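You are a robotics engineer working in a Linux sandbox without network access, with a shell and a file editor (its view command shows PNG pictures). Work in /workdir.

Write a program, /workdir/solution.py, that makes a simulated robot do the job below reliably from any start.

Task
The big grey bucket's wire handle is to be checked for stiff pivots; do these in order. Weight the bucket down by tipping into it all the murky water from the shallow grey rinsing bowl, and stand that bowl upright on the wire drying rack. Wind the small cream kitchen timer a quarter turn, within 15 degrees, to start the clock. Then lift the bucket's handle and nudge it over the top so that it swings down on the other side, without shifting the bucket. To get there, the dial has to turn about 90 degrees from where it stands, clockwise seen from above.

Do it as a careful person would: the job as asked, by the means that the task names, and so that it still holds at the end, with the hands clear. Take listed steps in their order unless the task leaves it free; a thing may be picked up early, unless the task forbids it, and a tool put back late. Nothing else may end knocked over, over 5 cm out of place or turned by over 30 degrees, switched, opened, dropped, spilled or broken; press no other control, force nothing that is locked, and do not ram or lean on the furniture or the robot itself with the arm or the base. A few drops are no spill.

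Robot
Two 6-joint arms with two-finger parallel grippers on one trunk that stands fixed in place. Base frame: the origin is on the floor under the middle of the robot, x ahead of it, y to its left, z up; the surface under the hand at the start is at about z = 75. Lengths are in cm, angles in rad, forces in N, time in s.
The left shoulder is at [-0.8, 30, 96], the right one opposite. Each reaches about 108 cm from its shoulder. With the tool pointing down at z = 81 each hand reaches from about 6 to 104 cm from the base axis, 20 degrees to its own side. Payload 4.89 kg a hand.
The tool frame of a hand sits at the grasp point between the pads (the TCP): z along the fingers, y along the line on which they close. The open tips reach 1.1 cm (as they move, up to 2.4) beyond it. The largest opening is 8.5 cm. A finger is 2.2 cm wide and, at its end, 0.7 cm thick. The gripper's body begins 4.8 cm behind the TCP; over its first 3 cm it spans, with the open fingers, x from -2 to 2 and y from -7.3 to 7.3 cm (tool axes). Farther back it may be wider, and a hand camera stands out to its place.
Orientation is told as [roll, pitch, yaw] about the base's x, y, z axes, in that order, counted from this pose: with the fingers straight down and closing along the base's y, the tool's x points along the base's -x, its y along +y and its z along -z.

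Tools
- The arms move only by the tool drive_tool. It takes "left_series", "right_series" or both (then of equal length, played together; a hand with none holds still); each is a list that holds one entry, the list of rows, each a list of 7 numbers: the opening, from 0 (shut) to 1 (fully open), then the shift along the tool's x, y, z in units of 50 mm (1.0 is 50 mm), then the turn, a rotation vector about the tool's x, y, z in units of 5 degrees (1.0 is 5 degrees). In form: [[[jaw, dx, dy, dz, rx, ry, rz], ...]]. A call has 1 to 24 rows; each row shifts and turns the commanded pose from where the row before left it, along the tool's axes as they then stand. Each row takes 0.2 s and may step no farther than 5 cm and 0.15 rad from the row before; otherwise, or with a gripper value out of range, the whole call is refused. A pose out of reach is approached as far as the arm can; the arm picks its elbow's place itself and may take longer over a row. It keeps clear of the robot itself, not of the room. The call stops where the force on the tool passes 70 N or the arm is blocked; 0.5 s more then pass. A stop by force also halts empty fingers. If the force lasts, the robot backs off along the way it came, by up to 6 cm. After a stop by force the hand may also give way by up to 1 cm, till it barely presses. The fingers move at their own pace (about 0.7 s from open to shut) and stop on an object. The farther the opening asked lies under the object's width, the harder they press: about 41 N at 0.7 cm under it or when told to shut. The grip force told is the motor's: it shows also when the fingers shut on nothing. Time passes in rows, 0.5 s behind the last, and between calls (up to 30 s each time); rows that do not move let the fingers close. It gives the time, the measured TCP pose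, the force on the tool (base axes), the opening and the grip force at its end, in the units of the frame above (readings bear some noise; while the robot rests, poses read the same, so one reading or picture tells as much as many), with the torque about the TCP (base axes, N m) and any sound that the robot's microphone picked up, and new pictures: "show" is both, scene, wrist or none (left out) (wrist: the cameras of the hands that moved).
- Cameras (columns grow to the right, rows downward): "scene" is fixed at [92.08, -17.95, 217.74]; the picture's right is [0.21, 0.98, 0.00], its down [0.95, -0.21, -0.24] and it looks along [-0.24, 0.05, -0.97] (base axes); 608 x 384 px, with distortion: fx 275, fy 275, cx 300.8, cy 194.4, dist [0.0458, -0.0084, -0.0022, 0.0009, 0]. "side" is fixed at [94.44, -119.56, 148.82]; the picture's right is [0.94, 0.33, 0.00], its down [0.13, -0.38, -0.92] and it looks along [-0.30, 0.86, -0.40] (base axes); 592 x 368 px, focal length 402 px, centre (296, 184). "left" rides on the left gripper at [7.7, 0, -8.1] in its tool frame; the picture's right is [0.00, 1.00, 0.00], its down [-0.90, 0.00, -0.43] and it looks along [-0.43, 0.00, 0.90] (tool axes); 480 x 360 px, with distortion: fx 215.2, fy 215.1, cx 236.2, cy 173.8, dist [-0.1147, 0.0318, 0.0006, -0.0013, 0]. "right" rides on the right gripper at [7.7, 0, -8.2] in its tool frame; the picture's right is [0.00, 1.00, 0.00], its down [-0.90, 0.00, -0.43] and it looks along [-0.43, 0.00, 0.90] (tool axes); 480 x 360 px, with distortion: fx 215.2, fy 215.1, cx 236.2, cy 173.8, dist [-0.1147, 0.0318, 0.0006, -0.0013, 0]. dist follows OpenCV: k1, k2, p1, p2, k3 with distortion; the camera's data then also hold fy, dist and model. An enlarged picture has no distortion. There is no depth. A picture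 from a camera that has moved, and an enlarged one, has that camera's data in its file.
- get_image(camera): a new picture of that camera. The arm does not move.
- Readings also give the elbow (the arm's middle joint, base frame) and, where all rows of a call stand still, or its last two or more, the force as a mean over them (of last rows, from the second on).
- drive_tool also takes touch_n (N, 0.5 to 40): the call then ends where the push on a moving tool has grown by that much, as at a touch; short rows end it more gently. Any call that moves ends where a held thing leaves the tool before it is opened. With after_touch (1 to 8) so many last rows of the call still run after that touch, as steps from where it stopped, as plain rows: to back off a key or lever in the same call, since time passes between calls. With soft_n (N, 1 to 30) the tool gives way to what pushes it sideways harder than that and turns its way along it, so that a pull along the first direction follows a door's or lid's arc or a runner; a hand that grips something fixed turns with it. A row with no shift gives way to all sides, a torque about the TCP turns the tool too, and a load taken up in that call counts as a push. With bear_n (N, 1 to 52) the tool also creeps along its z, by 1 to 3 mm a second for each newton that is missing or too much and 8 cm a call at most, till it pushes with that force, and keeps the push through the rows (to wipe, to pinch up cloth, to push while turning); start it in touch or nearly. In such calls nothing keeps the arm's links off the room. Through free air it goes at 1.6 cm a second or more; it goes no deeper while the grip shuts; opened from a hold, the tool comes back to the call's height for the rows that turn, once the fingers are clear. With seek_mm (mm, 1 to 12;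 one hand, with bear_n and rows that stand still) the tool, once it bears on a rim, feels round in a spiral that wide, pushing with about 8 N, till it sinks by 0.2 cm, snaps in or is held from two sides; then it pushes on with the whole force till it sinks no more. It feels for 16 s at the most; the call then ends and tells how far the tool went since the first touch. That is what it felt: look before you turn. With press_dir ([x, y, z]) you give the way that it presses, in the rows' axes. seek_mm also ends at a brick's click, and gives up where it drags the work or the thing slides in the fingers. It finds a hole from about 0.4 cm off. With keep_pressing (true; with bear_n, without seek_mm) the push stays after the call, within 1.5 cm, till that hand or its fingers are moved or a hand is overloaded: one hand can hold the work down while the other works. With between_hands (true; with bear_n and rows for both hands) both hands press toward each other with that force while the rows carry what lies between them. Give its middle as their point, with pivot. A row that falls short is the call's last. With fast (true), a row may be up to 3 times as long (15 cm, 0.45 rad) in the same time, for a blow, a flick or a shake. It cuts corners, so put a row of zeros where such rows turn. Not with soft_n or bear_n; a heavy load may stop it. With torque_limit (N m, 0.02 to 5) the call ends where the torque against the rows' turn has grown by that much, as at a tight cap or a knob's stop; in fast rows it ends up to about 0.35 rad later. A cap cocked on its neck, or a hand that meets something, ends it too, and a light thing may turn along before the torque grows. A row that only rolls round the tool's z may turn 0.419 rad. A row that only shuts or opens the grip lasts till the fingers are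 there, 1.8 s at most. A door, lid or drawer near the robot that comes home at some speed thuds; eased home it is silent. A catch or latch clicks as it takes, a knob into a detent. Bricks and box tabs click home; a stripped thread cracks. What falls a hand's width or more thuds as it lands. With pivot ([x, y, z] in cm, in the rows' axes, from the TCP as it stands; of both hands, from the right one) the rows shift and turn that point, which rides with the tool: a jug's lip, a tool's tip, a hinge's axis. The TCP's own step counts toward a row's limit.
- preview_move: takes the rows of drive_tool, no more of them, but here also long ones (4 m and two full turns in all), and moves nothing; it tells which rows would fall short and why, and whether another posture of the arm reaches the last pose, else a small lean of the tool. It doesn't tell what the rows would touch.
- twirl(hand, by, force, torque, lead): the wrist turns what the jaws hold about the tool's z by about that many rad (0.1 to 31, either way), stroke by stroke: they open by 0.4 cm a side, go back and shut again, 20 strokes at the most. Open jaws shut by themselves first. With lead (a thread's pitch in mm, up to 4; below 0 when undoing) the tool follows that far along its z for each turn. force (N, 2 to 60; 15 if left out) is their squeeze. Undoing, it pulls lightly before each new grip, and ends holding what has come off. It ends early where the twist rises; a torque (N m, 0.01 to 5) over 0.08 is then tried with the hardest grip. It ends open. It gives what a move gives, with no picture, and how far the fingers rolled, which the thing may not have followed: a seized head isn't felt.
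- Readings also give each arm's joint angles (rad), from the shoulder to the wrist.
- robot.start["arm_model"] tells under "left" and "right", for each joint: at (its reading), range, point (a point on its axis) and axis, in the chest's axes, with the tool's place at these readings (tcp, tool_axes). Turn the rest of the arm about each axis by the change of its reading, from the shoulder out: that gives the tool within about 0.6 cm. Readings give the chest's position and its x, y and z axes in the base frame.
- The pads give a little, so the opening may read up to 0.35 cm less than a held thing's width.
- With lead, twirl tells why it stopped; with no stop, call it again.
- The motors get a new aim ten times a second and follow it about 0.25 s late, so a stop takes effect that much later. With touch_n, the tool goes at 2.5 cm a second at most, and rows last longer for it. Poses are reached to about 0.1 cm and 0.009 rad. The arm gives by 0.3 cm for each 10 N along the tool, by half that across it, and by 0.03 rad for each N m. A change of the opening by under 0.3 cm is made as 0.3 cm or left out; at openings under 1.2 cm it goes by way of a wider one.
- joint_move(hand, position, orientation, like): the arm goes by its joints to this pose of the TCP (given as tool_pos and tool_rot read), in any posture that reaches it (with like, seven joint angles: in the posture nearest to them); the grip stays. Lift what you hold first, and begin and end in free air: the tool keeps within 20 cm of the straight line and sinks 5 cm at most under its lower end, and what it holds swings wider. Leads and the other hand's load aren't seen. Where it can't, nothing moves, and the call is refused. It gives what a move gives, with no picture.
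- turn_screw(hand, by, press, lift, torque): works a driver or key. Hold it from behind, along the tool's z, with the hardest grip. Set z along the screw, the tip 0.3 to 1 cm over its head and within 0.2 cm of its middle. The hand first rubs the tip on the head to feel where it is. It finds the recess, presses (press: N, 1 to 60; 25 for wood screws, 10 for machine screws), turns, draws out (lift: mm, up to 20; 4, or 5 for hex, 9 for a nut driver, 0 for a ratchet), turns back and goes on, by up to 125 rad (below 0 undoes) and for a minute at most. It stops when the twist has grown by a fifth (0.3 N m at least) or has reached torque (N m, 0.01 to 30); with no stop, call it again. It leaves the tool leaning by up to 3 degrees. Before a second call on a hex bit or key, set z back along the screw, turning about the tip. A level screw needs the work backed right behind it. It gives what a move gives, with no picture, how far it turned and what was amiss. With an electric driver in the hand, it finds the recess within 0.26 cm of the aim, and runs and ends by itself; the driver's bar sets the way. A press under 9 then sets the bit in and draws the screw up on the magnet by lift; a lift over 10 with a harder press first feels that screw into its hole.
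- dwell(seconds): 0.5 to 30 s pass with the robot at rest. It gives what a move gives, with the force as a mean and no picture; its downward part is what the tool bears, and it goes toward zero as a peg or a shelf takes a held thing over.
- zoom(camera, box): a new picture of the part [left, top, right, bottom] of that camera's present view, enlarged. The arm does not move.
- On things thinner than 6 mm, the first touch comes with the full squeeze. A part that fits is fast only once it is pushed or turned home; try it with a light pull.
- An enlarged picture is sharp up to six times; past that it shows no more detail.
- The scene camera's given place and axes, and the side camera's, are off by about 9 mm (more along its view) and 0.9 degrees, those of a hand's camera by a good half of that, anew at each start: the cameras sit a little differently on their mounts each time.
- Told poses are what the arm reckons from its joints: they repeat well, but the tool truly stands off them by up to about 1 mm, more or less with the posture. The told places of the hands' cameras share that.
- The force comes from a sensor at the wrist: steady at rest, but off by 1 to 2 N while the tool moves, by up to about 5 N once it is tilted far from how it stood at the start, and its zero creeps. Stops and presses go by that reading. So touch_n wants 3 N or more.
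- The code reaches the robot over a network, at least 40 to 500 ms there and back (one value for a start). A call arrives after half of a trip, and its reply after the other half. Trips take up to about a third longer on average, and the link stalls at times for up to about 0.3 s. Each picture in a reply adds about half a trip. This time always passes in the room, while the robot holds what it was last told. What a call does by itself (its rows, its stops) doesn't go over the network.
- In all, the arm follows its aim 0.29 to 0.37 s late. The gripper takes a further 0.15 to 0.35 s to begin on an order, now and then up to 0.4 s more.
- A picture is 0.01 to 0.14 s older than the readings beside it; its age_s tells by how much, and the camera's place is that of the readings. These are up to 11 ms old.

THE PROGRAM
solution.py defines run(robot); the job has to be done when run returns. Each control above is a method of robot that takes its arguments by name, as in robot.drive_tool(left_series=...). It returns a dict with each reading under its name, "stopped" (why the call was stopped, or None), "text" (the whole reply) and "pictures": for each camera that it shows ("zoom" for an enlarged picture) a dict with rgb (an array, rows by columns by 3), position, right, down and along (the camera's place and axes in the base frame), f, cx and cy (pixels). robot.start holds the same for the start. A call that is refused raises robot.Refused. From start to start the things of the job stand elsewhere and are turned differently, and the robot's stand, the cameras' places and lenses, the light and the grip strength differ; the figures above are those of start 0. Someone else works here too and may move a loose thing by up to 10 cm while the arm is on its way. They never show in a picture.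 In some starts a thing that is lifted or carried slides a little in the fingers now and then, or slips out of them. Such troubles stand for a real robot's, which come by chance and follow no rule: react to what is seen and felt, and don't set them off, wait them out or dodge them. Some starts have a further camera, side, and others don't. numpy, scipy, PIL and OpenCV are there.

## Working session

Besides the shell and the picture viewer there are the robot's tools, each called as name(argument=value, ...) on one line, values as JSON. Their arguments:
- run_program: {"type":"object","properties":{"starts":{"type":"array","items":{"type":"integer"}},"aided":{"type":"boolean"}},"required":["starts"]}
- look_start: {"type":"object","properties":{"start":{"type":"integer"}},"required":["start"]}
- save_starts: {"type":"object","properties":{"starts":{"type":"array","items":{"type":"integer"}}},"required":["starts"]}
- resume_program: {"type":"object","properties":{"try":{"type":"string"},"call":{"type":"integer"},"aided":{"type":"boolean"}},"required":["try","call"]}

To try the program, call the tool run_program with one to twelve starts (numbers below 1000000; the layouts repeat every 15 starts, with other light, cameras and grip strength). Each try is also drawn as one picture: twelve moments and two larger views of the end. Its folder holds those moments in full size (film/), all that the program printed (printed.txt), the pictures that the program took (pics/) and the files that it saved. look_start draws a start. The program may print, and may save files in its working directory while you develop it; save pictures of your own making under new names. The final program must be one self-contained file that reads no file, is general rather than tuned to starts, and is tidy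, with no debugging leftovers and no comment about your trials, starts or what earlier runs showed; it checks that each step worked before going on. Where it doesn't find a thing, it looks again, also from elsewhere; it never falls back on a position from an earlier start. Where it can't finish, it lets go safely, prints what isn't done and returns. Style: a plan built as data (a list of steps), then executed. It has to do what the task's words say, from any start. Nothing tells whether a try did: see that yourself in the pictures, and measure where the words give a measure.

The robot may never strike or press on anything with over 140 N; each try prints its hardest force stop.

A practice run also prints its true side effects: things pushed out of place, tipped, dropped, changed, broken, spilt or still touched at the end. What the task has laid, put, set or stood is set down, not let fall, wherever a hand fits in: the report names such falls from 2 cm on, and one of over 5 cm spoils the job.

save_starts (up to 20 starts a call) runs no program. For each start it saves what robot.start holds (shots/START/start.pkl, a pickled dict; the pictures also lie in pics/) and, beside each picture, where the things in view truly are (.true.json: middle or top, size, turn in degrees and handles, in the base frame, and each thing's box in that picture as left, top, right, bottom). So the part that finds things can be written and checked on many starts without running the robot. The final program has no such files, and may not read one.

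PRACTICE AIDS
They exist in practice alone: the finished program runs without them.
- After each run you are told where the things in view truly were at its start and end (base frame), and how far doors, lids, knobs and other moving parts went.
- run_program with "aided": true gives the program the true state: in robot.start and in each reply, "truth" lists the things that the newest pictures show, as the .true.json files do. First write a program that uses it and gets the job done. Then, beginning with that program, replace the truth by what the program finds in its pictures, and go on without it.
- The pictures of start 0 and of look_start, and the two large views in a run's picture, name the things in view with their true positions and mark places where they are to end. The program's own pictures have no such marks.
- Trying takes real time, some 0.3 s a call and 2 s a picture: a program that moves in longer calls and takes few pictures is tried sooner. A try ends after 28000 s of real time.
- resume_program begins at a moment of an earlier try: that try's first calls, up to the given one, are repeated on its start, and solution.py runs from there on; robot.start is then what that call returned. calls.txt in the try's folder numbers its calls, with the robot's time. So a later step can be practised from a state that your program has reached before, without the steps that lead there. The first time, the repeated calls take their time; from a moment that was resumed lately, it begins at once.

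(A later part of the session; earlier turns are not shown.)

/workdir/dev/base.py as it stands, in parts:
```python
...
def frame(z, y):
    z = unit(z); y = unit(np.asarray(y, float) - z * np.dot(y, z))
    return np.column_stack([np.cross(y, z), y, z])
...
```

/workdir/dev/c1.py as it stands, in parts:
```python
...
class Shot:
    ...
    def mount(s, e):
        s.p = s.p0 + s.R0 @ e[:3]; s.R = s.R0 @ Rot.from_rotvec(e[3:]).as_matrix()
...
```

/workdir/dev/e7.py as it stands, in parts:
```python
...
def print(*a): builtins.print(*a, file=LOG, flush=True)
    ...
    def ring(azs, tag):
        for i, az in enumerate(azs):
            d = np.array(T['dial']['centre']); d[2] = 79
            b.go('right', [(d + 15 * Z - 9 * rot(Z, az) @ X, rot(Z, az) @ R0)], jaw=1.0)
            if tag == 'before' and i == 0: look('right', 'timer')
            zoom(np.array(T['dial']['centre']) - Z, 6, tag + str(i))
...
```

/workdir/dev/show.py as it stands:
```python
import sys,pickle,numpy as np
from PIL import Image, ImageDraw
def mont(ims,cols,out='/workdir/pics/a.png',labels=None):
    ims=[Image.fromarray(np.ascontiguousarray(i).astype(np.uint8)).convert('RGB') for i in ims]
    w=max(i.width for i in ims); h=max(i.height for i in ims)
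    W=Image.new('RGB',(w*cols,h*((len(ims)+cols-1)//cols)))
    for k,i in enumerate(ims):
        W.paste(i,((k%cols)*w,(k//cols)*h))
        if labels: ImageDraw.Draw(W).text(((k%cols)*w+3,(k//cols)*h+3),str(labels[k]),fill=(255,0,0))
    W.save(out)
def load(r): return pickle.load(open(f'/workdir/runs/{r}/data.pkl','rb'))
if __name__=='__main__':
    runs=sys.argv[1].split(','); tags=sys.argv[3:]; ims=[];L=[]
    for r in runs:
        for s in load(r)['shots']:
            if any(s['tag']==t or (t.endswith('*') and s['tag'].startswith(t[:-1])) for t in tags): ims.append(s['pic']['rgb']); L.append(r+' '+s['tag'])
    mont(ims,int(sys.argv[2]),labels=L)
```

View /workdir/pics/a.png

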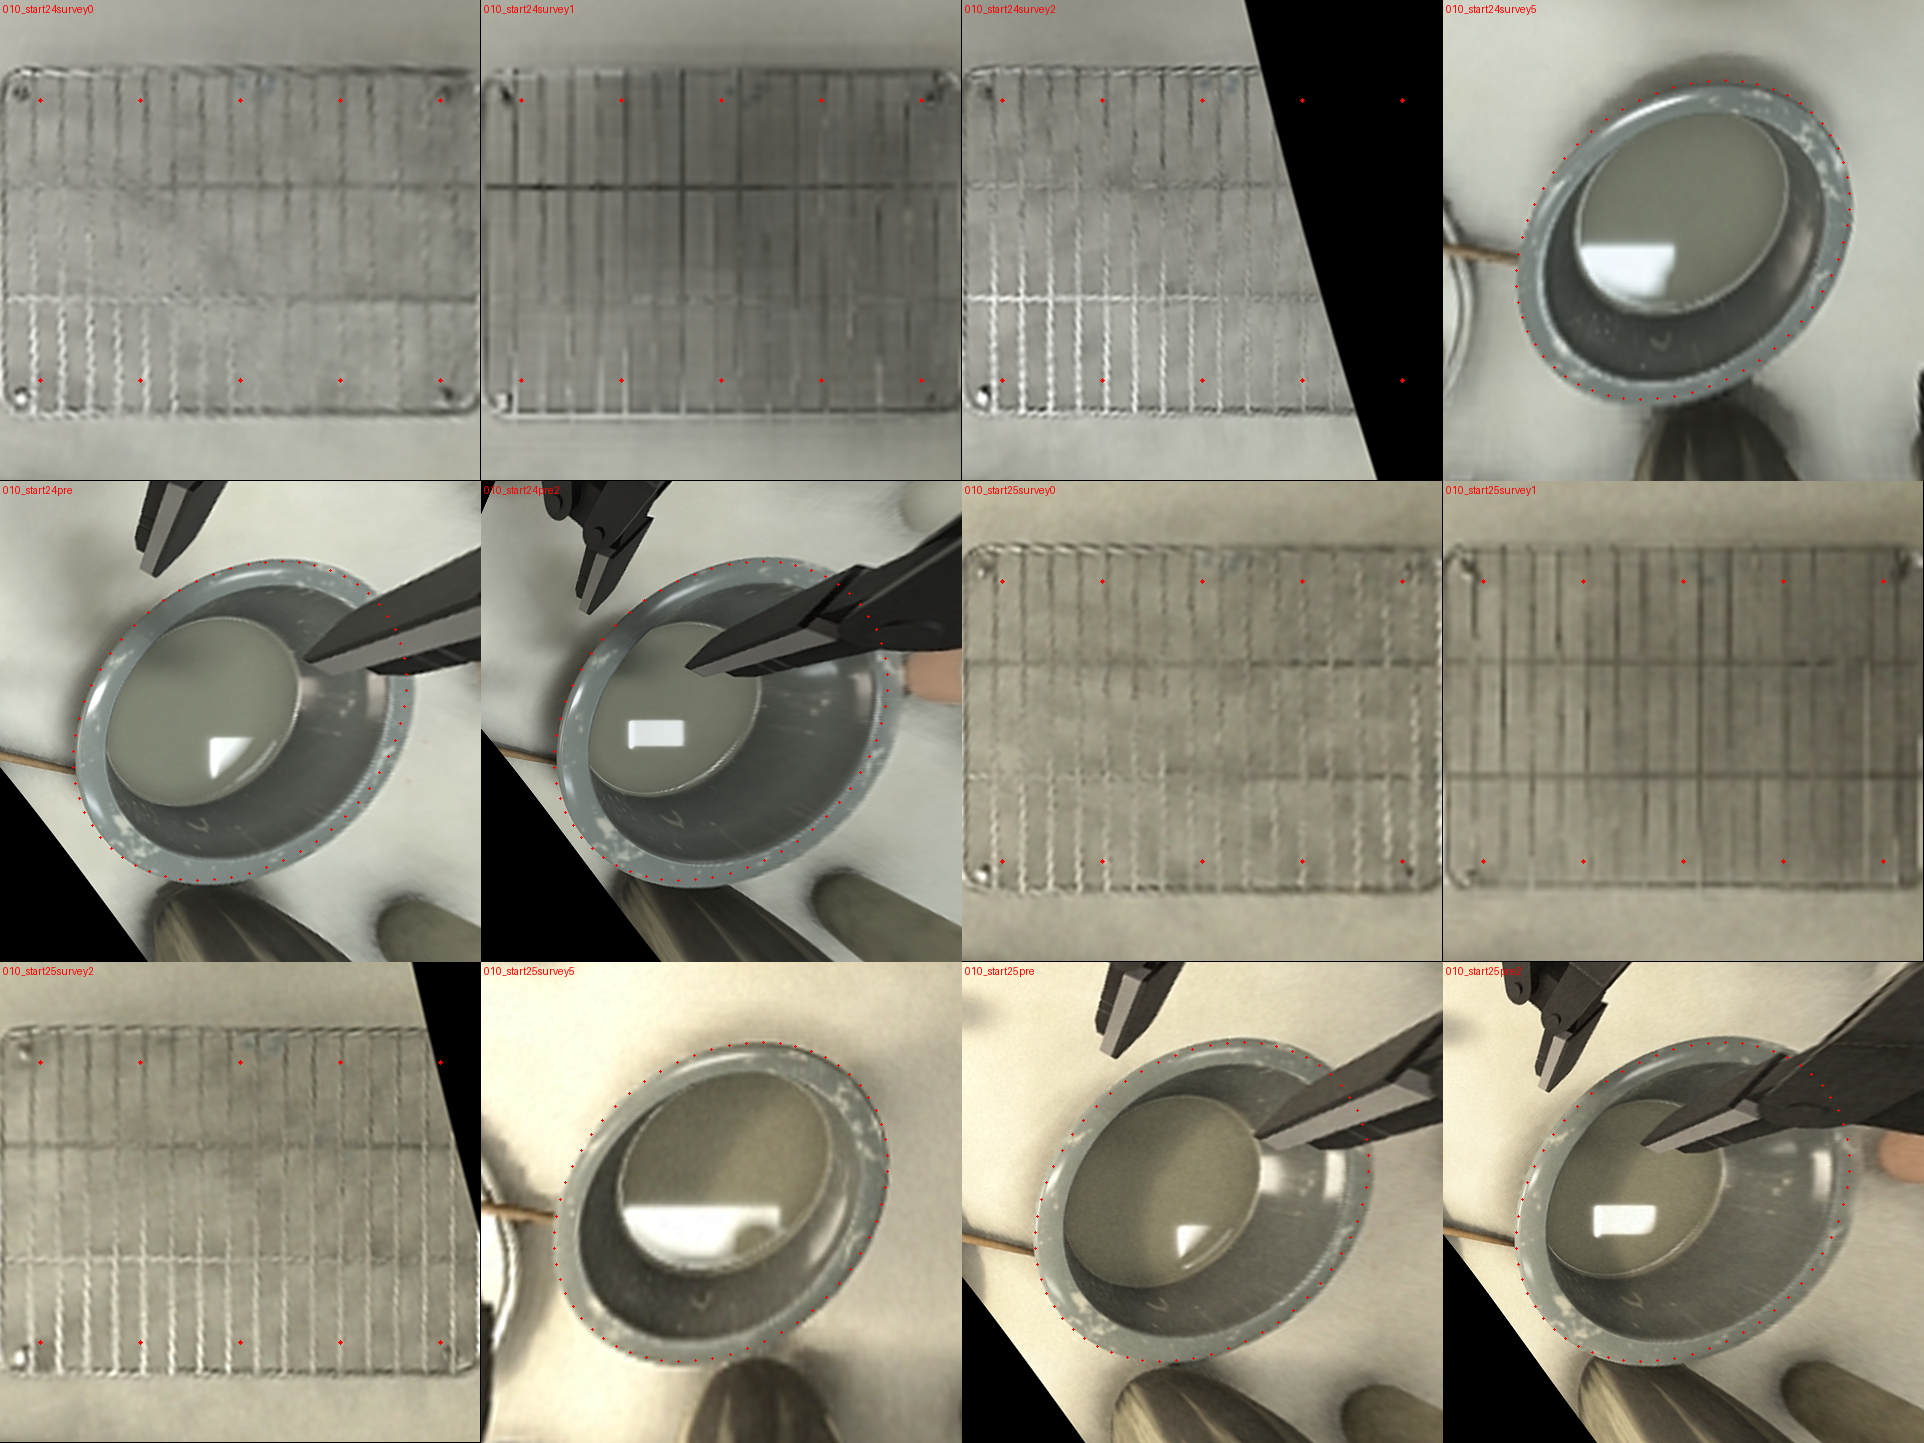

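View /workdir/pics/b.png

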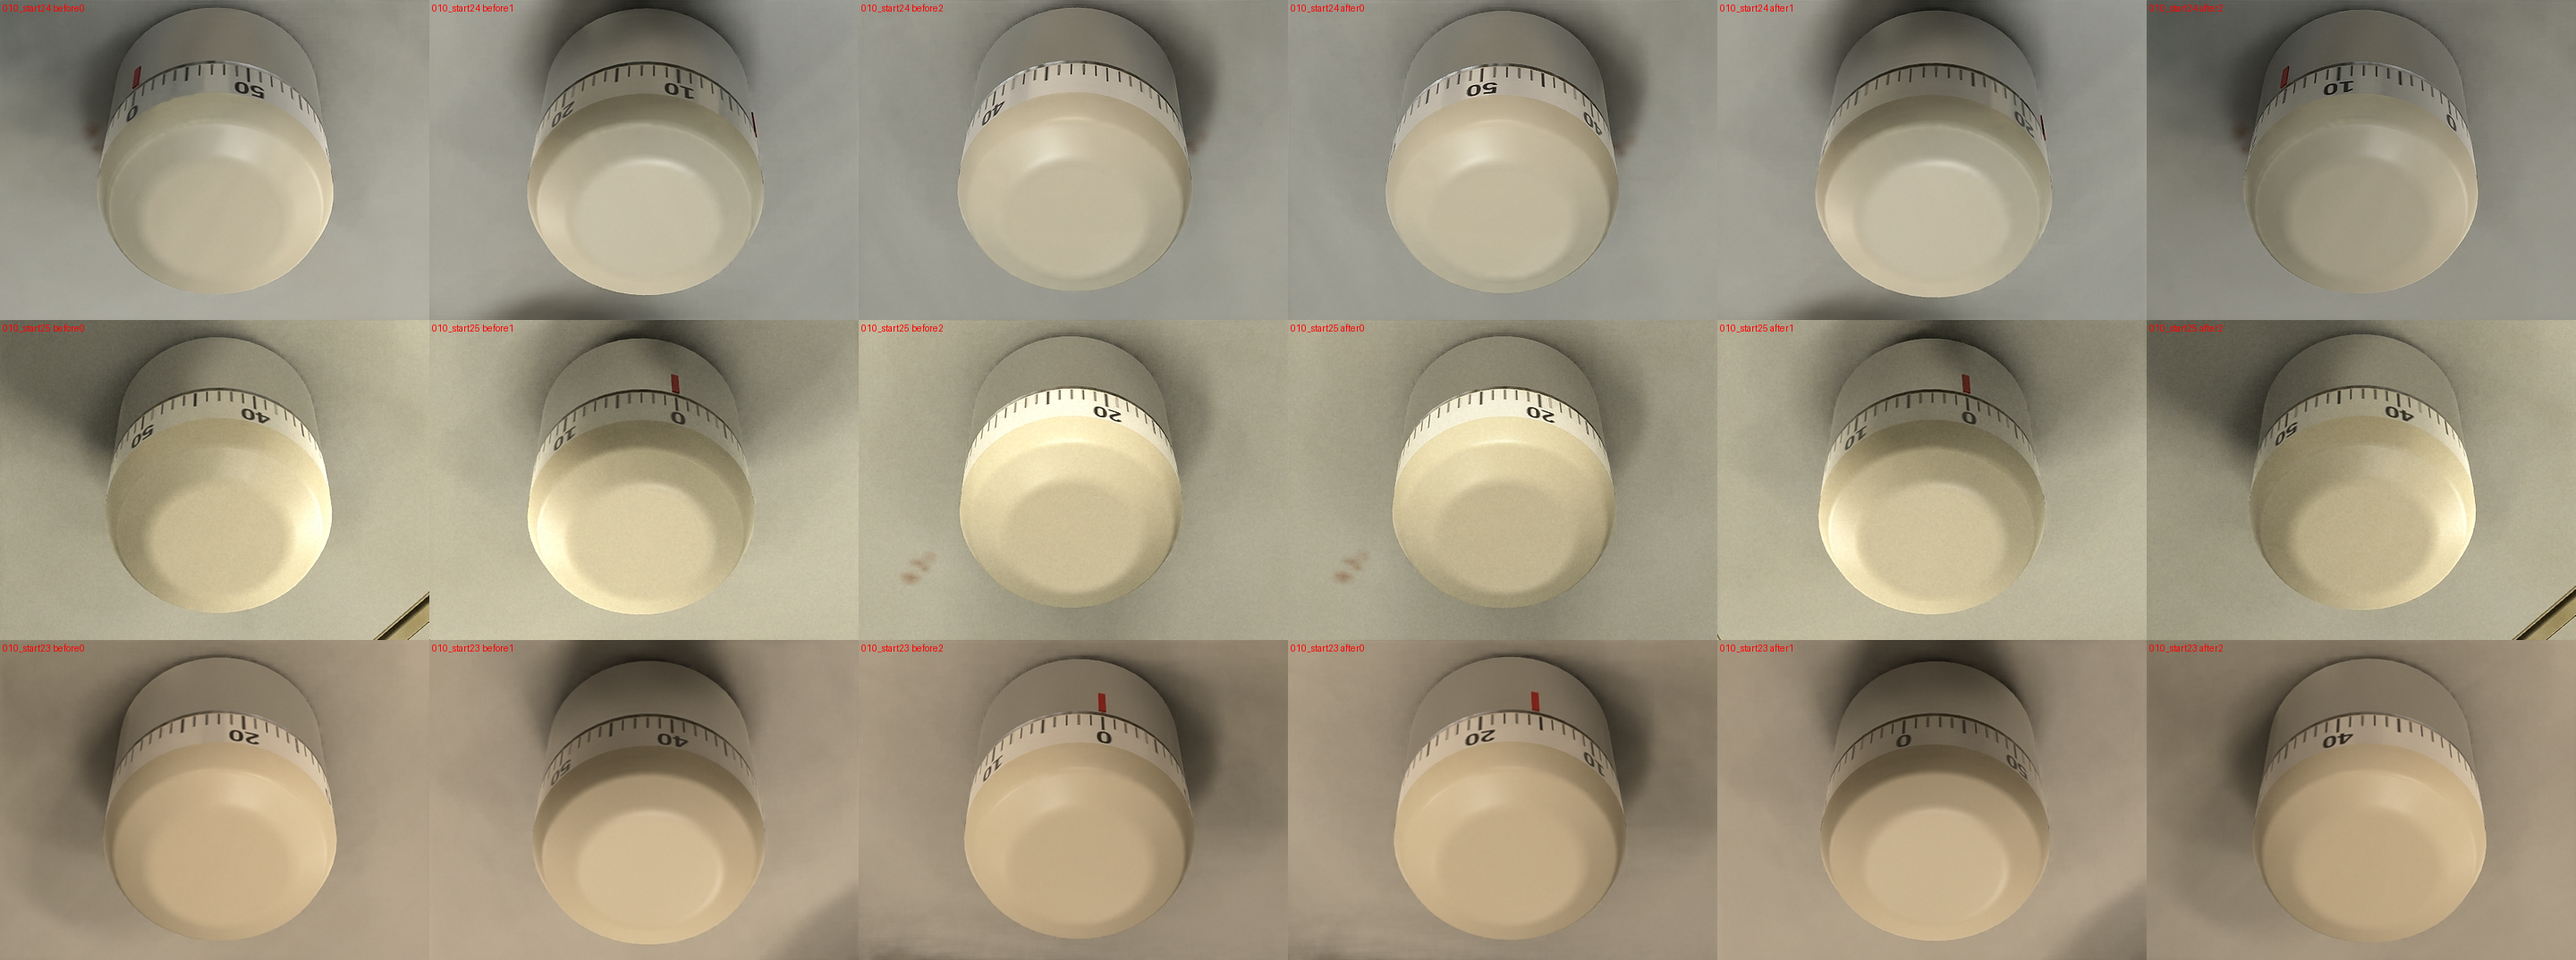

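```bash
cd /workdir/dev; cat > see.py <<'E'
import cv2
import numpy as np
from scipy.optimize import least_squares
from scipy.spatial.transform import Rotation

X, Y, Z = np.eye(3)
TABLE = 75.0


def unit(v):
    v = np.asarray(v, float)
    return v / np.maximum(np.linalg.norm(v, axis=-1, keepdims=True), 1e-9)


def turn(axis, degrees):
    return Rotation.from_rotvec(unit(axis) * np.radians(degrees)).as_matrix()


def heading(degrees):
    a = np.radians(degrees)
    return np.stack([np.cos(a), np.sin(a), 0 * a], -1)


def wrap(degrees, period=360.0):
    return (degrees + period / 2) % period - period / 2


class Shot:
    def __init__(self, picture, tool, width, mount=np.zeros(6)):
        self.rgb = picture['rgb']
        self.tones = np.log(self.rgb.astype(np.float32) + 15)
        u, _, vt = np.linalg.svd(np.column_stack([picture[k] for k in ('right', 'down', 'along')]))
        self.told = np.array(picture['position'], float), u @ vt
        self.focal = np.array([picture['f'], picture.get('fy', picture['f'])])
        self.centre = np.array([picture['cx'], picture['cy']])
        self.dist = picture.get('dist', np.zeros(5))
        self.tool, self.width = tool, width
        self.held = None
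        self.remount(mount)

    def remount(self, mount):
        p, R = self.told
        self.eye, self.axes = p + R @ mount[:3], R @ Rotation.from_rotvec(mount[3:]).as_matrix()

    def project(self, points):
        d = (points - self.eye) @ self.axes
        xy = d[..., :2] / np.maximum(d[..., 2:], 0.3 * np.linalg.norm(d, axis=-1, keepdims=True))
        x, y = xy[..., 0], xy[..., 1]
        k1, k2, p1, p2, k3 = self.dist
        r2 = x * x + y * y
        g = 1 + r2 * (k1 + r2 * (k2 + r2 * k3))
        bent = np.stack([x * g + 2 * p1 * x * y + p2 * (r2 + 2 * x * x), y * g + p1 * (r2 + 2 * y * y) + 2 * p2 * x * y], -1)
        return bent * self.focal + self.centre

    def sample(self, pixels, image=None):
        image = self.tones if image is None else image
        return cv2.remap(image, pixels.astype(np.float32), None, cv2.INTER_LINEAR, borderMode=cv2.BORDER_REPLICATE)

    def shows(self, points):
        pixels = self.project(points)
        rows, cols = self.rgb.shape[:2]
        clear = np.all((pixels > 3) & (pixels < [cols - 4, rows - 4]), -1) & ((points - self.eye) @ self.axes[:, 2] > 1)
        if self.tool is not None:
            p, R = self.tool
            eye, rays = (self.eye - p) @ R, (points - self.eye) @ R
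            half, tip = self.width / 2, 2.9 - 1.3 * (self.width / 8.5) ** 2
            for face in (-1.3, 0, 1.5):
                reach = (face - eye[0]) / np.minimum(rays[..., 0], -1e-6)
                y, z = np.abs(eye[1] + reach * rays[..., 1]), eye[2] + reach * rays[..., 2]
                outer = np.interp(z, [-7, -4, -2, 2.4], [9, half + 4.2, half + 2.0, half + 1.2])
                clear &= ~((reach < 1) & (z < tip) & (y < outer) & ((y > half - 0.5) | (z < -4.6)))
        if self.held is not None:
            p, R = self.held
            eye, rays = (self.eye - p) @ R, (points - self.eye) @ R
            for z, a, b in ((0, 9.0, 11.4), (-2, 7.0, 9.3), (-4, 6.5, 8.8), (-6.4, 6.0, 8.2)):
                reach = (z - eye[2]) / np.minimum(rays[..., 2], -1e-6)
                clear &= np.hypot((eye[0] + reach * rays[..., 0]) / a, (eye[1] + reach * rays[..., 1]) / b) > 1
        return clear


def loop(points, z):
    """points, tangents, outward normals of a closed anticlockwise curve"""
    points = np.column_stack([points[:, :2], np.full(len(points), z)])
    tangents = unit(np.roll(points, -1, 0) - np.roll(points, 1, 0))
    return points, tangents, np.cross(tangents, Z)


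def oval(a, b, z, count=72):
    return loop(heading(np.arange(count) * 360 / count) * [a, b, 0], z)


def graze(points, tangents, outward, eye, radius):
    """silhouette of a round bead along the curve, on its outward side"""
    side = unit(np.cross(tangents, points - eye))
    side *= np.sign(np.sum(side * outward, -1, keepdims=True))
    return points + radius * side


class Bowl:
    name, period, step, top = 'bowl', 180, 10, 6.4
    A, B, BEAD = 8.5, 10.9, 0.45

    def __init__(self):
        self.flange = oval(self.A - self.BEAD, self.B - self.BEAD, self.top - 0.5)
        self.rings = [oval(self.A, self.B, self.top - 0.5), oval(self.A - 1.9, self.B - 1.9, self.top - 0.3)]

    def outline(self, eye):
        points, tangents, outward = self.flange
        return graze(points, tangents, outward, eye, self.BEAD), tangents, np.zeros(len(points), bool)


class Bucket:
    name, period, step, top = 'bucket', 360, 15, 26.5
    R, BEAD, SPOUT, SPAN = 13.35, 0.35, 1.4, 42

    def __init__(self):
        angles = np.arange(0, 360, 4.0)
        radius = self.R + self.SPOUT * np.clip(1 - np.abs(angles - 180) / self.SPAN, 0, 1) ** 1.5
        self.rim = loop(heading(angles) * radius[:, None], self.top - self.BEAD)
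        self.rings = [self.rim]

    def outline(self, eye):
        points, tangents, outward = self.rim
        away = np.sign(np.sum((points - eye) * outward, -1, keepdims=True))
        return graze(points, tangents, outward * away, eye, self.BEAD), tangents, np.zeros(len(points), bool)


class Rack:
    name, period, step, top = 'rack', 180, 6, 2.2
    A, B = 8.55, 11.8

    def __init__(self):
        along, across = np.linspace(-1, 1, 20) * (self.B - 1.5), np.linspace(-1, 1, 14) * (self.A - 1.5)
        sides = [[(x, y, self.top - 0.15) for y in along] for x in (self.A, -self.A)]
        ends = [[(x, y, self.top - 0.15) for x in across] for y in (self.B, -self.B)]
        points = np.vstack(sides + ends)
        tangents = np.array([Y] * 2 * len(along) + [X] * 2 * len(across))
        self.frame = points, tangents, np.cross(tangents, Z)
        self.rings = [self.frame]

    def outline(self, eye):
        return self.frame[0], self.frame[1], np.ones(len(self.frame[0]), bool)


class Timer:
    name, period, step, top = 'timer', 0, 360, 6.2
    R, SEAM, SHOULDER, RS, RF = 3.1, 3.45, 5.3, 3.05, 3.05

    def __init__(self):
        self.foot, self.seam, self.shoulder = (oval(r, r, z, 48) for r, z in ((self.RF, 0.1), (self.R, self.SEAM), (self.RS, self.SHOULDER)))
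        self.rings = [self.foot, self.seam, self.shoulder]

    def outline(self, eye):
        facing = np.sum(unit(eye - self.seam[0]) * self.seam[2], -1)
        parts = [(self.foot, facing > 0.1, False), (self.seam, facing > 0.2, True), (self.shoulder, facing < 0.05, False)]
        return (np.vstack([ring[0][m] for ring, m, _ in parts]), np.vstack([ring[1][m] for ring, m, _ in parts]),
                np.concatenate([np.full(m.sum(), line) for _, m, line in parts]))


def standing(x, y, yaw=0.0, z=TABLE):
    return np.array([x, y, z], float), turn(Z, yaw)


def yaw_of(pose):
    return np.degrees(np.arctan2(pose[1][1, 0], pose[1][0, 0]))


def search(shape, shots, low, high, base=TABLE, count=4, cell=0.3):
    """likeliest poses of an upright shape whose centre lies between low and high"""
    margin = max(np.linalg.norm(ring[0][:, :2], axis=1).max() for ring in shape.rings) + 1
    pad = int(margin / cell) + 1
    xs, ys = (np.arange(low[i] - pad * cell, high[i] + pad * cell, cell) for i in (0, 1))
    grid = np.stack(np.meshgrid(xs, ys, indexing='ij'), -1)
    layers = []
    for points, tangents, _ in shape.rings:
        plane = np.dstack([grid, np.full(grid.shape[:2], base + points[0, 2])])
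        edges, weight = np.zeros(grid.shape, np.float32), np.zeros(grid.shape[:2], np.float32)
        for shot in shots:
            flat = shot.sample(shot.project(plane))
            gx, gy = (cv2.Sobel(flat, cv2.CV_32F, *d, ksize=3, scale=1 / 8) for d in ((0, 1), (1, 0)))
            xx, yy, xy = (cv2.GaussianBlur(np.mean(g, -1), (0, 0), 0.8) for g in (gx * gx, gy * gy, gx * gy))
            rays = plane - shot.eye
            w = shot.shows(plane) * np.clip(-2.5 * unit(rays)[..., 2] - 1.0, 0, 1)
            edges += (np.dstack([xx - yy, 2 * xy]) * (w / (xx + yy + 0.02 ** 2))[..., None]).astype(np.float32)
            weight += w.astype(np.float32)
        layers.append((points, tangents, cv2.GaussianBlur(edges, (0, 0), 1.0), weight))
    best, best_yaw = np.full(grid.shape[:2], -1.0), np.zeros(grid.shape[:2])
    for yaw in np.arange(0, max(shape.period, 1), shape.step):
        total, seen = 0, 0
        for points, tangents, edges, weight in layers:
            cells = np.round((points @ turn(Z, yaw).T)[:, :2] / cell).astype(int) + pad
            across = np.cross(tangents, Z) @ turn(Z, yaw).T
            kernels = np.zeros((3, 2 * pad + 1, 2 * pad + 1), np.float32)
            values = (across[:, 0] ** 2 - across[:, 1] ** 2, 2 * across[:, 0] * across[:, 1], np.ones(len(points)))
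            for kernel, value in zip(kernels, values):
                np.add.at(kernel, (cells[:, 0], cells[:, 1]), value / len(points) / len(layers))
            total = total + sum(cv2.filter2D(edges[..., i], -1, kernels[i]) for i in (0, 1))
            seen = seen + cv2.filter2D(weight, -1, kernels[2])
        score = total / (seen + 0.35 * np.sqrt(len(shots)))
        best_yaw[score > best] = yaw
        best = np.maximum(best, score)
    best, best_yaw, grid = (a[pad:-pad, pad:-pad] for a in (best, best_yaw, grid))
    found = []
    for _ in range(count):
        at = np.unravel_index(best.argmax(), best.shape)
        found.append((best[at], standing(*grid[at], best_yaw[at], base)))
        best[np.linalg.norm(grid - grid[at], axis=-1) < 4] = -1
    return found


def trace(shape, pose, shot, reach):
    """where the picture shows the outline, looked for within reach cm of the pose's"""
    p, R = pose
    points, tangents, lines = shape.outline((shot.eye - p) @ R)
    keep = shot.shows(p + points @ R.T)
    points, tangents, lines = points[keep], tangents[keep], lines[keep]
    if len(points) < 8:
        return None
    world = p + points @ R.T
    pixels = shot.project(world)
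    along = unit(shot.project(world + 0.1 * tangents @ R.T) - pixels)
    across = along[:, ::-1] * [1, -1]
    scale = shot.focal[0] / np.linalg.norm(world - shot.eye, axis=1)
    step = max(0.5, np.median(scale) / 40)
    span = np.maximum(reach * scale, 3 * step)
    n = int(span.max() / step) + 3
    offsets = np.arange(-n, n + 1) * step
    profile = sum(shot.sample(pixels[:, None] + offsets[:, None] * across[:, None] + s * step * along[:, None]) for s in (-4, -2, 0, 2, 4)) / 5
    edge = np.linalg.norm(np.roll(profile, -1, 1) - np.roll(profile, 1, 1), axis=-1)
    line = np.linalg.norm(2 * profile - np.roll(profile, -3, 1) - np.roll(profile, 3, 1), axis=-1) / 2
    strength = np.where(lines[:, None], line, edge)
    strength[:, :3] = strength[:, -3:] = 0
    at = np.clip((strength * np.exp(-(offsets / span[:, None]) ** 2)).argmax(1), 1, 2 * n - 1)
    before, peak, after = (strength[np.arange(len(at)), at + i] for i in (-1, 0, 1))
    shift = offsets[at] + step * np.clip((after - before) / (2 * np.maximum(2 * peak - before - after, 1e-6)), -1, 1)
    weight = np.clip(peak / 0.08, 0, 1) * (peak >= np.maximum(before, after))
    return points, pixels + shift[:, None] * across, across / np.maximum(1, scale / 8)[:, None], weight


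def fit(things, shots, reaches=(1.5, 1.0, 0.6, 0.4), mount=None):
    """refine upright things [(shape, pose)] on their outlines; with mount also the camera's seat"""
    shapes = [shape for shape, _ in things]
    bases = [pose[0][2] for _, pose in things]
    x = np.concatenate([[*pose[0][:2], yaw_of(pose)] for _, pose in things] + ([] if mount is None else [mount]))
    start = x.copy()
    leeway = np.array([5, 5, 30] * len(things) + ([] if mount is None else [0.2] * 3 + [0.004] * 3))

    def poses(x):
        if mount is not None:
            for shot in shots:
                shot.remount(x[-6:])
        return [standing(*x[3 * i:3 * i + 3], z) for i, z in enumerate(bases)]

    def misses(x):
        now = poses(x)
        return [np.sum((shot.project(now[i][0] + points @ now[i][1].T) - pixels) * across, 1) for i, shot, (points, pixels, across, _) in traces]

    for reach in reaches:
        now = poses(x)
        traces = [(i, shot, trace(shapes[i], now[i], shot, reach)) for i in range(len(things)) for shot in shots]
        traces = [t for t in traces if t[2] is not None]
        if not traces:
            return now, [0] * len(things), None
        weights = np.concatenate([t[2][3] for t in traces])
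        x = least_squares(lambda x: np.r_[np.concatenate(misses(x)) * weights, (x - start) / leeway], x,
                          loss='cauchy', f_scale=1.5 * reach, x_scale=leeway, max_nfev=15).x
    hits = [(t[0], t[2][3] * (np.abs(m) < 1.0)) for t, m in zip(traces, misses(x))]
    quality = [sum(h.sum() for j, h in hits if j == i) / (12 + sum(len(h) for j, h in hits if j == i)) for i in range(len(things))]
    return poses(x), quality, x[-6:]


BOWL, BUCKET, RACK, TIMER = Bowl(), Bucket(), Rack(), Timer()
E
cat > t1.py <<'E'
from see import *
from show import *
import sys,time
np.set_printoptions(precision=2, suppress=True, linewidth=170)
def rpy2R(r): return Rotation.from_euler('xyz', r).as_matrix() @ np.diag([-1.,1,-1])
def startshot(st,h='right'): return Shot(st['pictures'][h],(np.array(st[h+'_tool_pos']),rpy2R(st[h+'_tool_rot'])),st[h+'_grip_width'])
def mk(s,mount=np.zeros(6)): return Shot(s['pic'],s['pose'],s['width'],mount)
def tpose(T,sh):
    if sh is BOWL: t=T['grey rinsing bowl']; return standing(*t['centre'][:2],t['yaw']+90,t['centre'][2]-3.2)
    if sh is BUCKET: t=T['slop bucket']; return standing(*t['centre'][:2],t['yaw']-90)
    if sh is RACK: return standing(*T['wire drying rack']['top'][:2],0)
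    return standing(*T['dial']['centre'][:2],0)
def err(sh,p,T):
    t=tpose(T,sh); return np.r_[(p[0]-t[0])[:2], wrap(yaw_of(p)-yaw_of(t),sh.period) if sh.period else 0]
def overlay(shot,things,scale=1):
    im=cv2.resize(shot.rgb,None,fx=scale,fy=scale,interpolation=cv2.INTER_CUBIC)
    for sh,pose in things:
        t=trace(sh,pose,shot,0.4)
        if t is None: continue
        for u,v,w in zip(shot.project(pose[0]+t[0]@pose[1].T),t[1],t[3]):
            if w>.3: cv2.circle(im,tuple(((v+.5)*scale).astype(int)),1,(0,255,0),-1)
            cv2.circle(im,tuple(((u+.5)*scale).astype(int)),1,(255,0,0),-1)
    return im
if __name__=='__main__':
  for run in sys.argv[1:]:
    d=load(run); S=[s for s in d['shots'] if s['tag'].startswith('survey')]; shots=[startshot(d['start'])]+[mk(s) for s in S]; T=S[-1]['truth']
    things=[]; print(run)
    for sh in (BOWL,BUCKET,RACK,TIMER):
        t=time.time(); c=search(sh,shots,(25,-85),(115,40)); things.append((sh,c[0][1]))
        print('  ',sh.name,err(sh,c[0][1],T),np.array([x[0] for x in c]),[tuple(x[1][0][:2].round()) for x in c[1:2]],'%.1fs'%(time.time()-t))
    t=time.time(); P,q,m=fit(things,shots,mount=np.zeros(6))
    print('   mount',m[:3],np.degrees(m[3:]),np.array(q),[err(sh,p,T) for (sh,_),p in zip(things,P)],'%.1fs'%(time.time()-t))
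  mont([overlay(s,[(sh,p) for (sh,_),p in zip(things,P)],2) for s in shots[1:]],2)
E
python t1.py 010_start2{2,3,4,6,7,5}
```

```text
010_start22
   bowl [-0.3  0.7 10. ] [0.52 0.41 0.33 0.33] [(np.float64(96.0), np.float64(-15.0))] 1.8s
   bucket [-0.7 -0.7 -0. ] [0.56 0.29 0.26 0.23] [(np.float64(45.0), np.float64(10.0))] 1.1s
   rack [-0.1 -0.1  0. ] [0.49 0.36 0.36 0.34] [(np.float64(101.0), np.float64(-16.0))] 1.1s
   timer [35.8 41.1  0. ] [0.52 0.38 0.34 0.22] [(np.float64(39.0), np.float64(-40.0))] 0.9s
   mount [ 0.09 -0.19 -0.6 ] [ 0.05 -0.38  0.95] [0.58 0.57 0.69 0.36] [array([-0.03,  0.13,  1.07]), array([-0.12, -0.39, -2.22]), array([-0.17,  0.08, -0.01]), array([36.1 , 41.65,  0.  ])] 0.7s
010_start23
   bowl [ 0.9 -0.   0. ] [0.53 0.44 0.34 0.32] [(np.float64(96.0), np.float64(-21.0))] 1.7s
   bucket [ 0.1  0.2 -2. ] [0.64 0.24 0.22 0.21] [(np.float64(48.0), np.float64(10.0))] 1.0s
   rack [-0.1 -0.2  0. ] [0.43 0.38 0.35 0.34] [(np.float64(102.0), np.float64(-22.0))] 1.1s
   timer [35.2 42.1  0. ] [0.53 0.34 0.34 0.21] [(np.float64(81.0), np.float64(6.0))] 0.9s
   mount [-0.06  0.05  0.64] [ 0.25  0.05 -0.37] [0.6  0.5  0.67 0.43] [array([ 0.38, -0.02, -2.25]), array([-0.02, -0.29,  1.29]), array([ 0.17, -0.09,  0.47]), array([35.06, 41.99,  0.  ])] 0.9s
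010_start24
   bowl [0.3 0.1 0. ] [0.52 0.41 0.34 0.33] [(np.float64(96.0), np.float64(-16.0))] 1.8s
   bucket [-0.1  0.2 30. ] [0.54 0.29 0.25 0.24] [(np.float64(45.0), np.float64(12.0))] 1.1s
   rack [-0.4  0.2  0. ] [0.45 0.35 0.35 0.32] [(np.float64(38.0), np.float64(-14.0))] 1.2s
   timer [30.4 54.2  0. ] [0.5  0.34 0.33 0.2 ] [(np.float64(81.0), np.float64(12.0))] 0.9s
   mount [ 0.22 -0.02  1.05] [-0.28 -0.22  0.02] [0.7  0.64 0.75 0.4 ] [array([ 0.26, -0.05, -1.95]), array([ 0.25, -0.39, 27.45]), array([ 0.04,  0.04, -0.16]), array([30.75, 54.13,  0.  ])] 0.7s
010_start26
   bowl [ 0.   0.3 10. ] [0.45 0.34 0.31 0.3 ] [(np.float64(96.0), np.float64(-21.0))] 1.7s
   bucket [-0.4  0.7 75. ] [0.56 0.32 0.28 0.24] [(np.float64(46.0), np.float64(7.0))] 1.0s
   rack [-1.3 -0.2  0. ] [0.4  0.38 0.31 0.3 ] [(np.float64(39.0), np.float64(-27.0))] 1.1s
   timer [29.6 64.5  0. ] [0.38 0.31 0.21 0.2 ] [(np.float64(80.0), np.float64(7.0))] 0.8s
   mount [-0.27  0.18  1.85] [-0.23  0.26  0.06] [0.33 0.61 0.72 0.35] [array([-0.38,  0.72, 20.11]), array([-0.06, -0.4 , 72.78]), array([-0.19, -0.21,  0.45]), array([29.57, 63.78,  0.  ])] 0.9s
010_start27
   bowl [-0.2  0.4  0. ] [0.48 0.37 0.32 0.29] [(np.float64(100.0), np.float64(-16.0))] 1.7s
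   bucket [-0.6 -0.1 -0. ] [0.57 0.26 0.24 0.24] [(np.float64(51.0), np.float64(11.0))] 1.0s
   rack [-0.3 -0.1  0. ] [0.43 0.35 0.32 0.31] [(np.float64(106.0), np.float64(-16.0))] 1.1s
   timer [29.  53.2  0. ] [0.45 0.32 0.28 0.18] [(np.float64(85.0), np.float64(11.0))] 0.9s
   mount [-0.38  0.33  0.57] [-0.12  0.2   0.2 ] [0.61 0.57 0.67 0.38] [array([ 0.26,  0.01, -0.18]), array([-0.09, -0.36,  1.58]), array([-0.06,  0.04, -0.02]), array([29.7 , 53.05,  0.  ])] 0.7s
010_start25
   bowl [ 0.6 -0.3 10. ] [0.5  0.39 0.33 0.31] [(np.float64(97.0), np.float64(-21.0))] 1.7s
   bucket [-0.1 -0.5 60. ] [0.58 0.32 0.25 0.21] [(np.float64(46.0), np.float64(6.0))] 1.0s
   rack [ 0.2 -0.8  0. ] [0.44 0.37 0.33 0.32] [(np.float64(35.0), np.float64(-20.0))] 1.1s
   timer [38.5 58.9  0. ] [0.51 0.38 0.23 0.23] [(np.float64(81.0), np.float64(6.0))] 0.8s
   mount [ 0.03  0.22 -0.04] [0.82 0.34 0.6 ] [0.58 0.57 0.73 0.43] [array([ 0.08, -0.04,  1.32]), array([ 0.06, -0.48, 64.45]), array([-0.16, -0.  ,  0.03]), array([38.7 , 59.27,  0.  ])] 0.8s
```

```bash
cd /workdir/dev; cat > t2.py <<'E'
from t1 import *
import see
RUNS=['010_start2%d'%i for i in range(2,8)]
USE={'bowl':('survey1','survey4','survey5','pre','pre2','released'),'bucket':('survey0','survey1','survey3','handle0','handle1','flipped'),'rack':('survey0','survey1','survey2','survey3','survey4'),'timer':('timer','before0','before1','before2','dial','dial2','survey1','survey2')}
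PAR=[(BOWL,'A'),(BOWL,'B'),(BOWL,'BEAD'),(BOWL,'top'),(BUCKET,'R'),(BUCKET,'BEAD'),(BUCKET,'SPOUT'),(BUCKET,'SPAN'),(BUCKET,'top'),(RACK,'A'),(RACK,'B'),(RACK,'top'),(TIMER,'R'),(TIMER,'SEAM'),(TIMER,'SHOULDER'),(TIMER,'RS'),(TIMER,'RF')]
SH={'bowl':BOWL,'bucket':BUCKET,'rack':RACK,'timer':TIMER}
items=[]; mounts=[]
for k,run in enumerate(RUNS):
    d=load(run); S=[s for s in d['shots'] if s['tag'].startswith('survey')]; shots=[mk(s) for s in S]; T=S[-1]['truth']
    P,q,m=fit([(sh,tpose(T,sh)) for sh in SH.values()],shots,mount=np.zeros(6)); mounts.append(m)
    for s in d['shots']:
        for n,sh in SH.items():
            if s['tag'] in USE[n]: items.append((k,sh,tpose(s['truth'],sh),mk(s,m),s['tag']))
x0=np.r_[[getattr(a,b) for a,b in PAR],np.concatenate(mounts)]; x=x0.copy(); n=len(PAR)
def apply(x):
    for (a,b),v in zip(PAR,x): setattr(a,b,v)
    for a in SH.values(): a.__init__()
    for k,sh,pose,shot,_ in items: shot.remount(x[n+6*k:n+6*k+6])
for reach in (0.8,0.5,0.35,0.3):
    apply(x); tr=[]
    for k,sh,pose,shot,tag in items:
        eye=(shot.eye-pose[0])@pose[1]; pts=sh.outline(eye)[0]; keep=shot.shows(pose[0]+pts@pose[1].T); t=trace(sh,pose,shot,reach)
        if t is not None: tr.append((sh,pose,shot,eye,keep,t,tag))
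    def res(x,raw=False):
        apply(x); out=[]
        for sh,pose,shot,eye,keep,t,tag in tr:
            pts=sh.outline(eye)[0]
            pts=pts[keep] if len(pts)==len(keep) else t[0]
            out.append(np.sum((shot.project(pose[0]+pts@pose[1].T)-t[1])*t[2],1)*t[3])
        return out if raw else np.r_[np.concatenate(out),(x-x0)[:n]*3*np.array([.05 if b=='SPAN' else 1 for a,b in PAR])]
    x=least_squares(res,x,loss='cauchy',f_scale=0.6,x_scale=np.r_[np.ones(n),np.tile([1,1,1,.02,.02,.02],len(RUNS))],max_nfev=6).x
    print({a.name+'.'+b:round(float(v),2) for (a,b),v in zip(PAR,x)})
for k in range(len(RUNS)): m=x[n+6*k:n+6*k+6]; print(RUNS[k],m[:3],np.degrees(m[3:]))
pickle.dump({r:x[n+6*k:n+6*k+6] for k,r in enumerate(RUNS)},open('mounts.pkl','wb'))
R=res(x,True); import collections; agg=collections.defaultdict(list)
for r,t in zip(R,tr): agg[t[0].name,t[6]].append(np.median(abs(r)))
for k,v in agg.items(): print(k,np.array(v))
mont([overlay(i[3],[(i[1],i[2])],2) for i in items if i[0]==2 and i[4] in ('pre','handle0','handle1','before0','dial','dial2')],2)
E
time python t2.py
```

```text
{'bowl.A': 8.55, 'bowl.B': 10.79, 'bowl.BEAD': 0.15, 'bowl.top': 6.61, 'bucket.R': 13.54, 'bucket.BEAD': -0.0, 'bucket.SPOUT': 1.03, 'bucket.SPAN': 41.95, 'bucket.top': 26.53, 'rack.A': 8.47, 'rack.B': 11.91, 'rack.top': 2.15, 'timer.R': 3.08, 'timer.SEAM': 3.5, 'timer.SHOULDER': 5.51, 'timer.RS': 3.01, 'timer.RF': 2.99}
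{'bowl.A': 8.55, 'bowl.B': 10.78, 'bowl.BEAD': 0.13, 'bowl.top': 6.62, 'bucket.R': 13.55, 'bucket.BEAD': -0.02, 'bucket.SPOUT': 1.11, 'bucket.SPAN': 33.85, 'bucket.top': 26.55, 'rack.A': 8.46, 'rack.B': 11.96, 'rack.top': 2.12, 'timer.R': 3.08, 'timer.SEAM': 3.51, 'timer.SHOULDER': 5.51, 'timer.RS': 3.02, 'timer.RF': 2.99}
{'bowl.A': 8.55, 'bowl.B': 10.77, 'bowl.BEAD': 0.14, 'bowl.top': 6.61, 'bucket.R': 13.55, 'bucket.BEAD': -0.02, 'bucket.SPOUT': 1.14, 'bucket.SPAN': 31.76, 'bucket.top': 26.54, 'rack.A': 8.46, 'rack.B': 11.99, 'rack.top': 2.08, 'timer.R': 3.07, 'timer.SEAM': 3.46, 'timer.SHOULDER': 5.49, 'timer.RS': 3.02, 'timer.RF': 2.99}
{'bowl.A': 8.55, 'bowl.B': 10.77, 'bowl.BEAD': 0.15, 'bowl.top': 6.6, 'bucket.R': 13.55, 'bucket.BEAD': -0.02, 'bucket.SPOUT': 1.15, 'bucket.SPAN': 31.57, 'bucket.top': 26.54, 'rack.A': 8.46, 'rack.B': 12.0, 'rack.top': 2.07, 'timer.R': 3.06, 'timer.SEAM': 3.46, 'timer.SHOULDER': 5.49, 'timer.RS': 3.02, 'timer.RF': 2.99}
010_start22 [ 0.02 -0.26 -0.66] [-0.06 -0.28  1.2 ]
010_start23 [-0.23 -0.1   0.63] [ 0.16  0.15 -0.33]
010_start24 [ 0.29 -0.06  1.07] [-0.31 -0.32 -0.14]
010_start25 [-0.17 -0.07 -0.09] [0.39 0.51 0.59]
010_start26 [-0.29 -0.1   2.04] [-0.64  0.24  0.24]
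010_start27 [-0.24  0.18  0.51] [-0.3   0.02  0.38]
('bucket', 'survey0') [0.11 0.12 0.12 0.06 0.08 0.06]
('rack', 'survey0') [0.17 0.17 0.19 0.12 0.24 0.12]
('bucket', 'survey1') [0.   0.15 0.1  0.15 0.02 0.43]
('rack', 'survey1') [0.35 0.38 0.19 0.08 0.21 0.3 ]
('timer', 'survey1') [0.03 0.12 0.18 0.21 0.17 0.  ]
('rack', 'survey2') [0.13 0.3  0.48 0.36 0.35 0.22]
('timer', 'survey2') [0.11 0.1  0.06 0.2  0.06 0.15]
('bucket', 'survey3') [0.19 0.42 0.45 0.11 0.47 0.05]
('rack', 'survey3') [0.48 0.53 0.42 0.2  0.43 0.2 ]
('bowl', 'survey4') [0.   0.   0.04 0.06 0.08 0.  ]
('rack', 'survey4') [0.11 0.08 0.15 0.19 0.14 0.36]
('bowl', 'survey5') [0.19 0.1  0.15 0.11 0.45 0.13]
('bowl', 'pre') [0.14 0.36 0.12 0.19 0.26 0.09]
('bowl', 'pre2') [0.17 0.17 0.23 0.12 0.13 0.2 ]
('bowl', 'released') [0.16 0.44 0.32 0.41 0.37 0.2 ]
('timer', 'timer') [0.35 0.17 0.42 0.41 0.19 0.23]
('timer', 'before0') [0.55 0.72 0.19 0.94 1.12 0.21]
('timer', 'before1') [0.77 1.03 0.85 0.61 0.98 0.23]
('timer', 'before2') [0.37 0.13 0.31 0.24 0.19 0.31]
('timer', 'dial') [0.1  0.21 0.18 0.47 0.22 0.14]
('timer', 'dial2') [0.18 0.2  0.17 0.34 0.22 0.2 ]
('bucket', 'handle0') [0.06 0.23 0.18 0.13 0.4  0.11]
('bucket', 'handle1') [0.11 0.14 0.12 0.18 0.26 0.24]
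('bucket', 'flipped') [0.1  0.15 0.27 0.28 0.19 0.44]
('bowl', 'survey1') [0.12 0.07 0.4  0.09]
real	0m23.126s
user	0m30.759s
sys	0m0.439s
```

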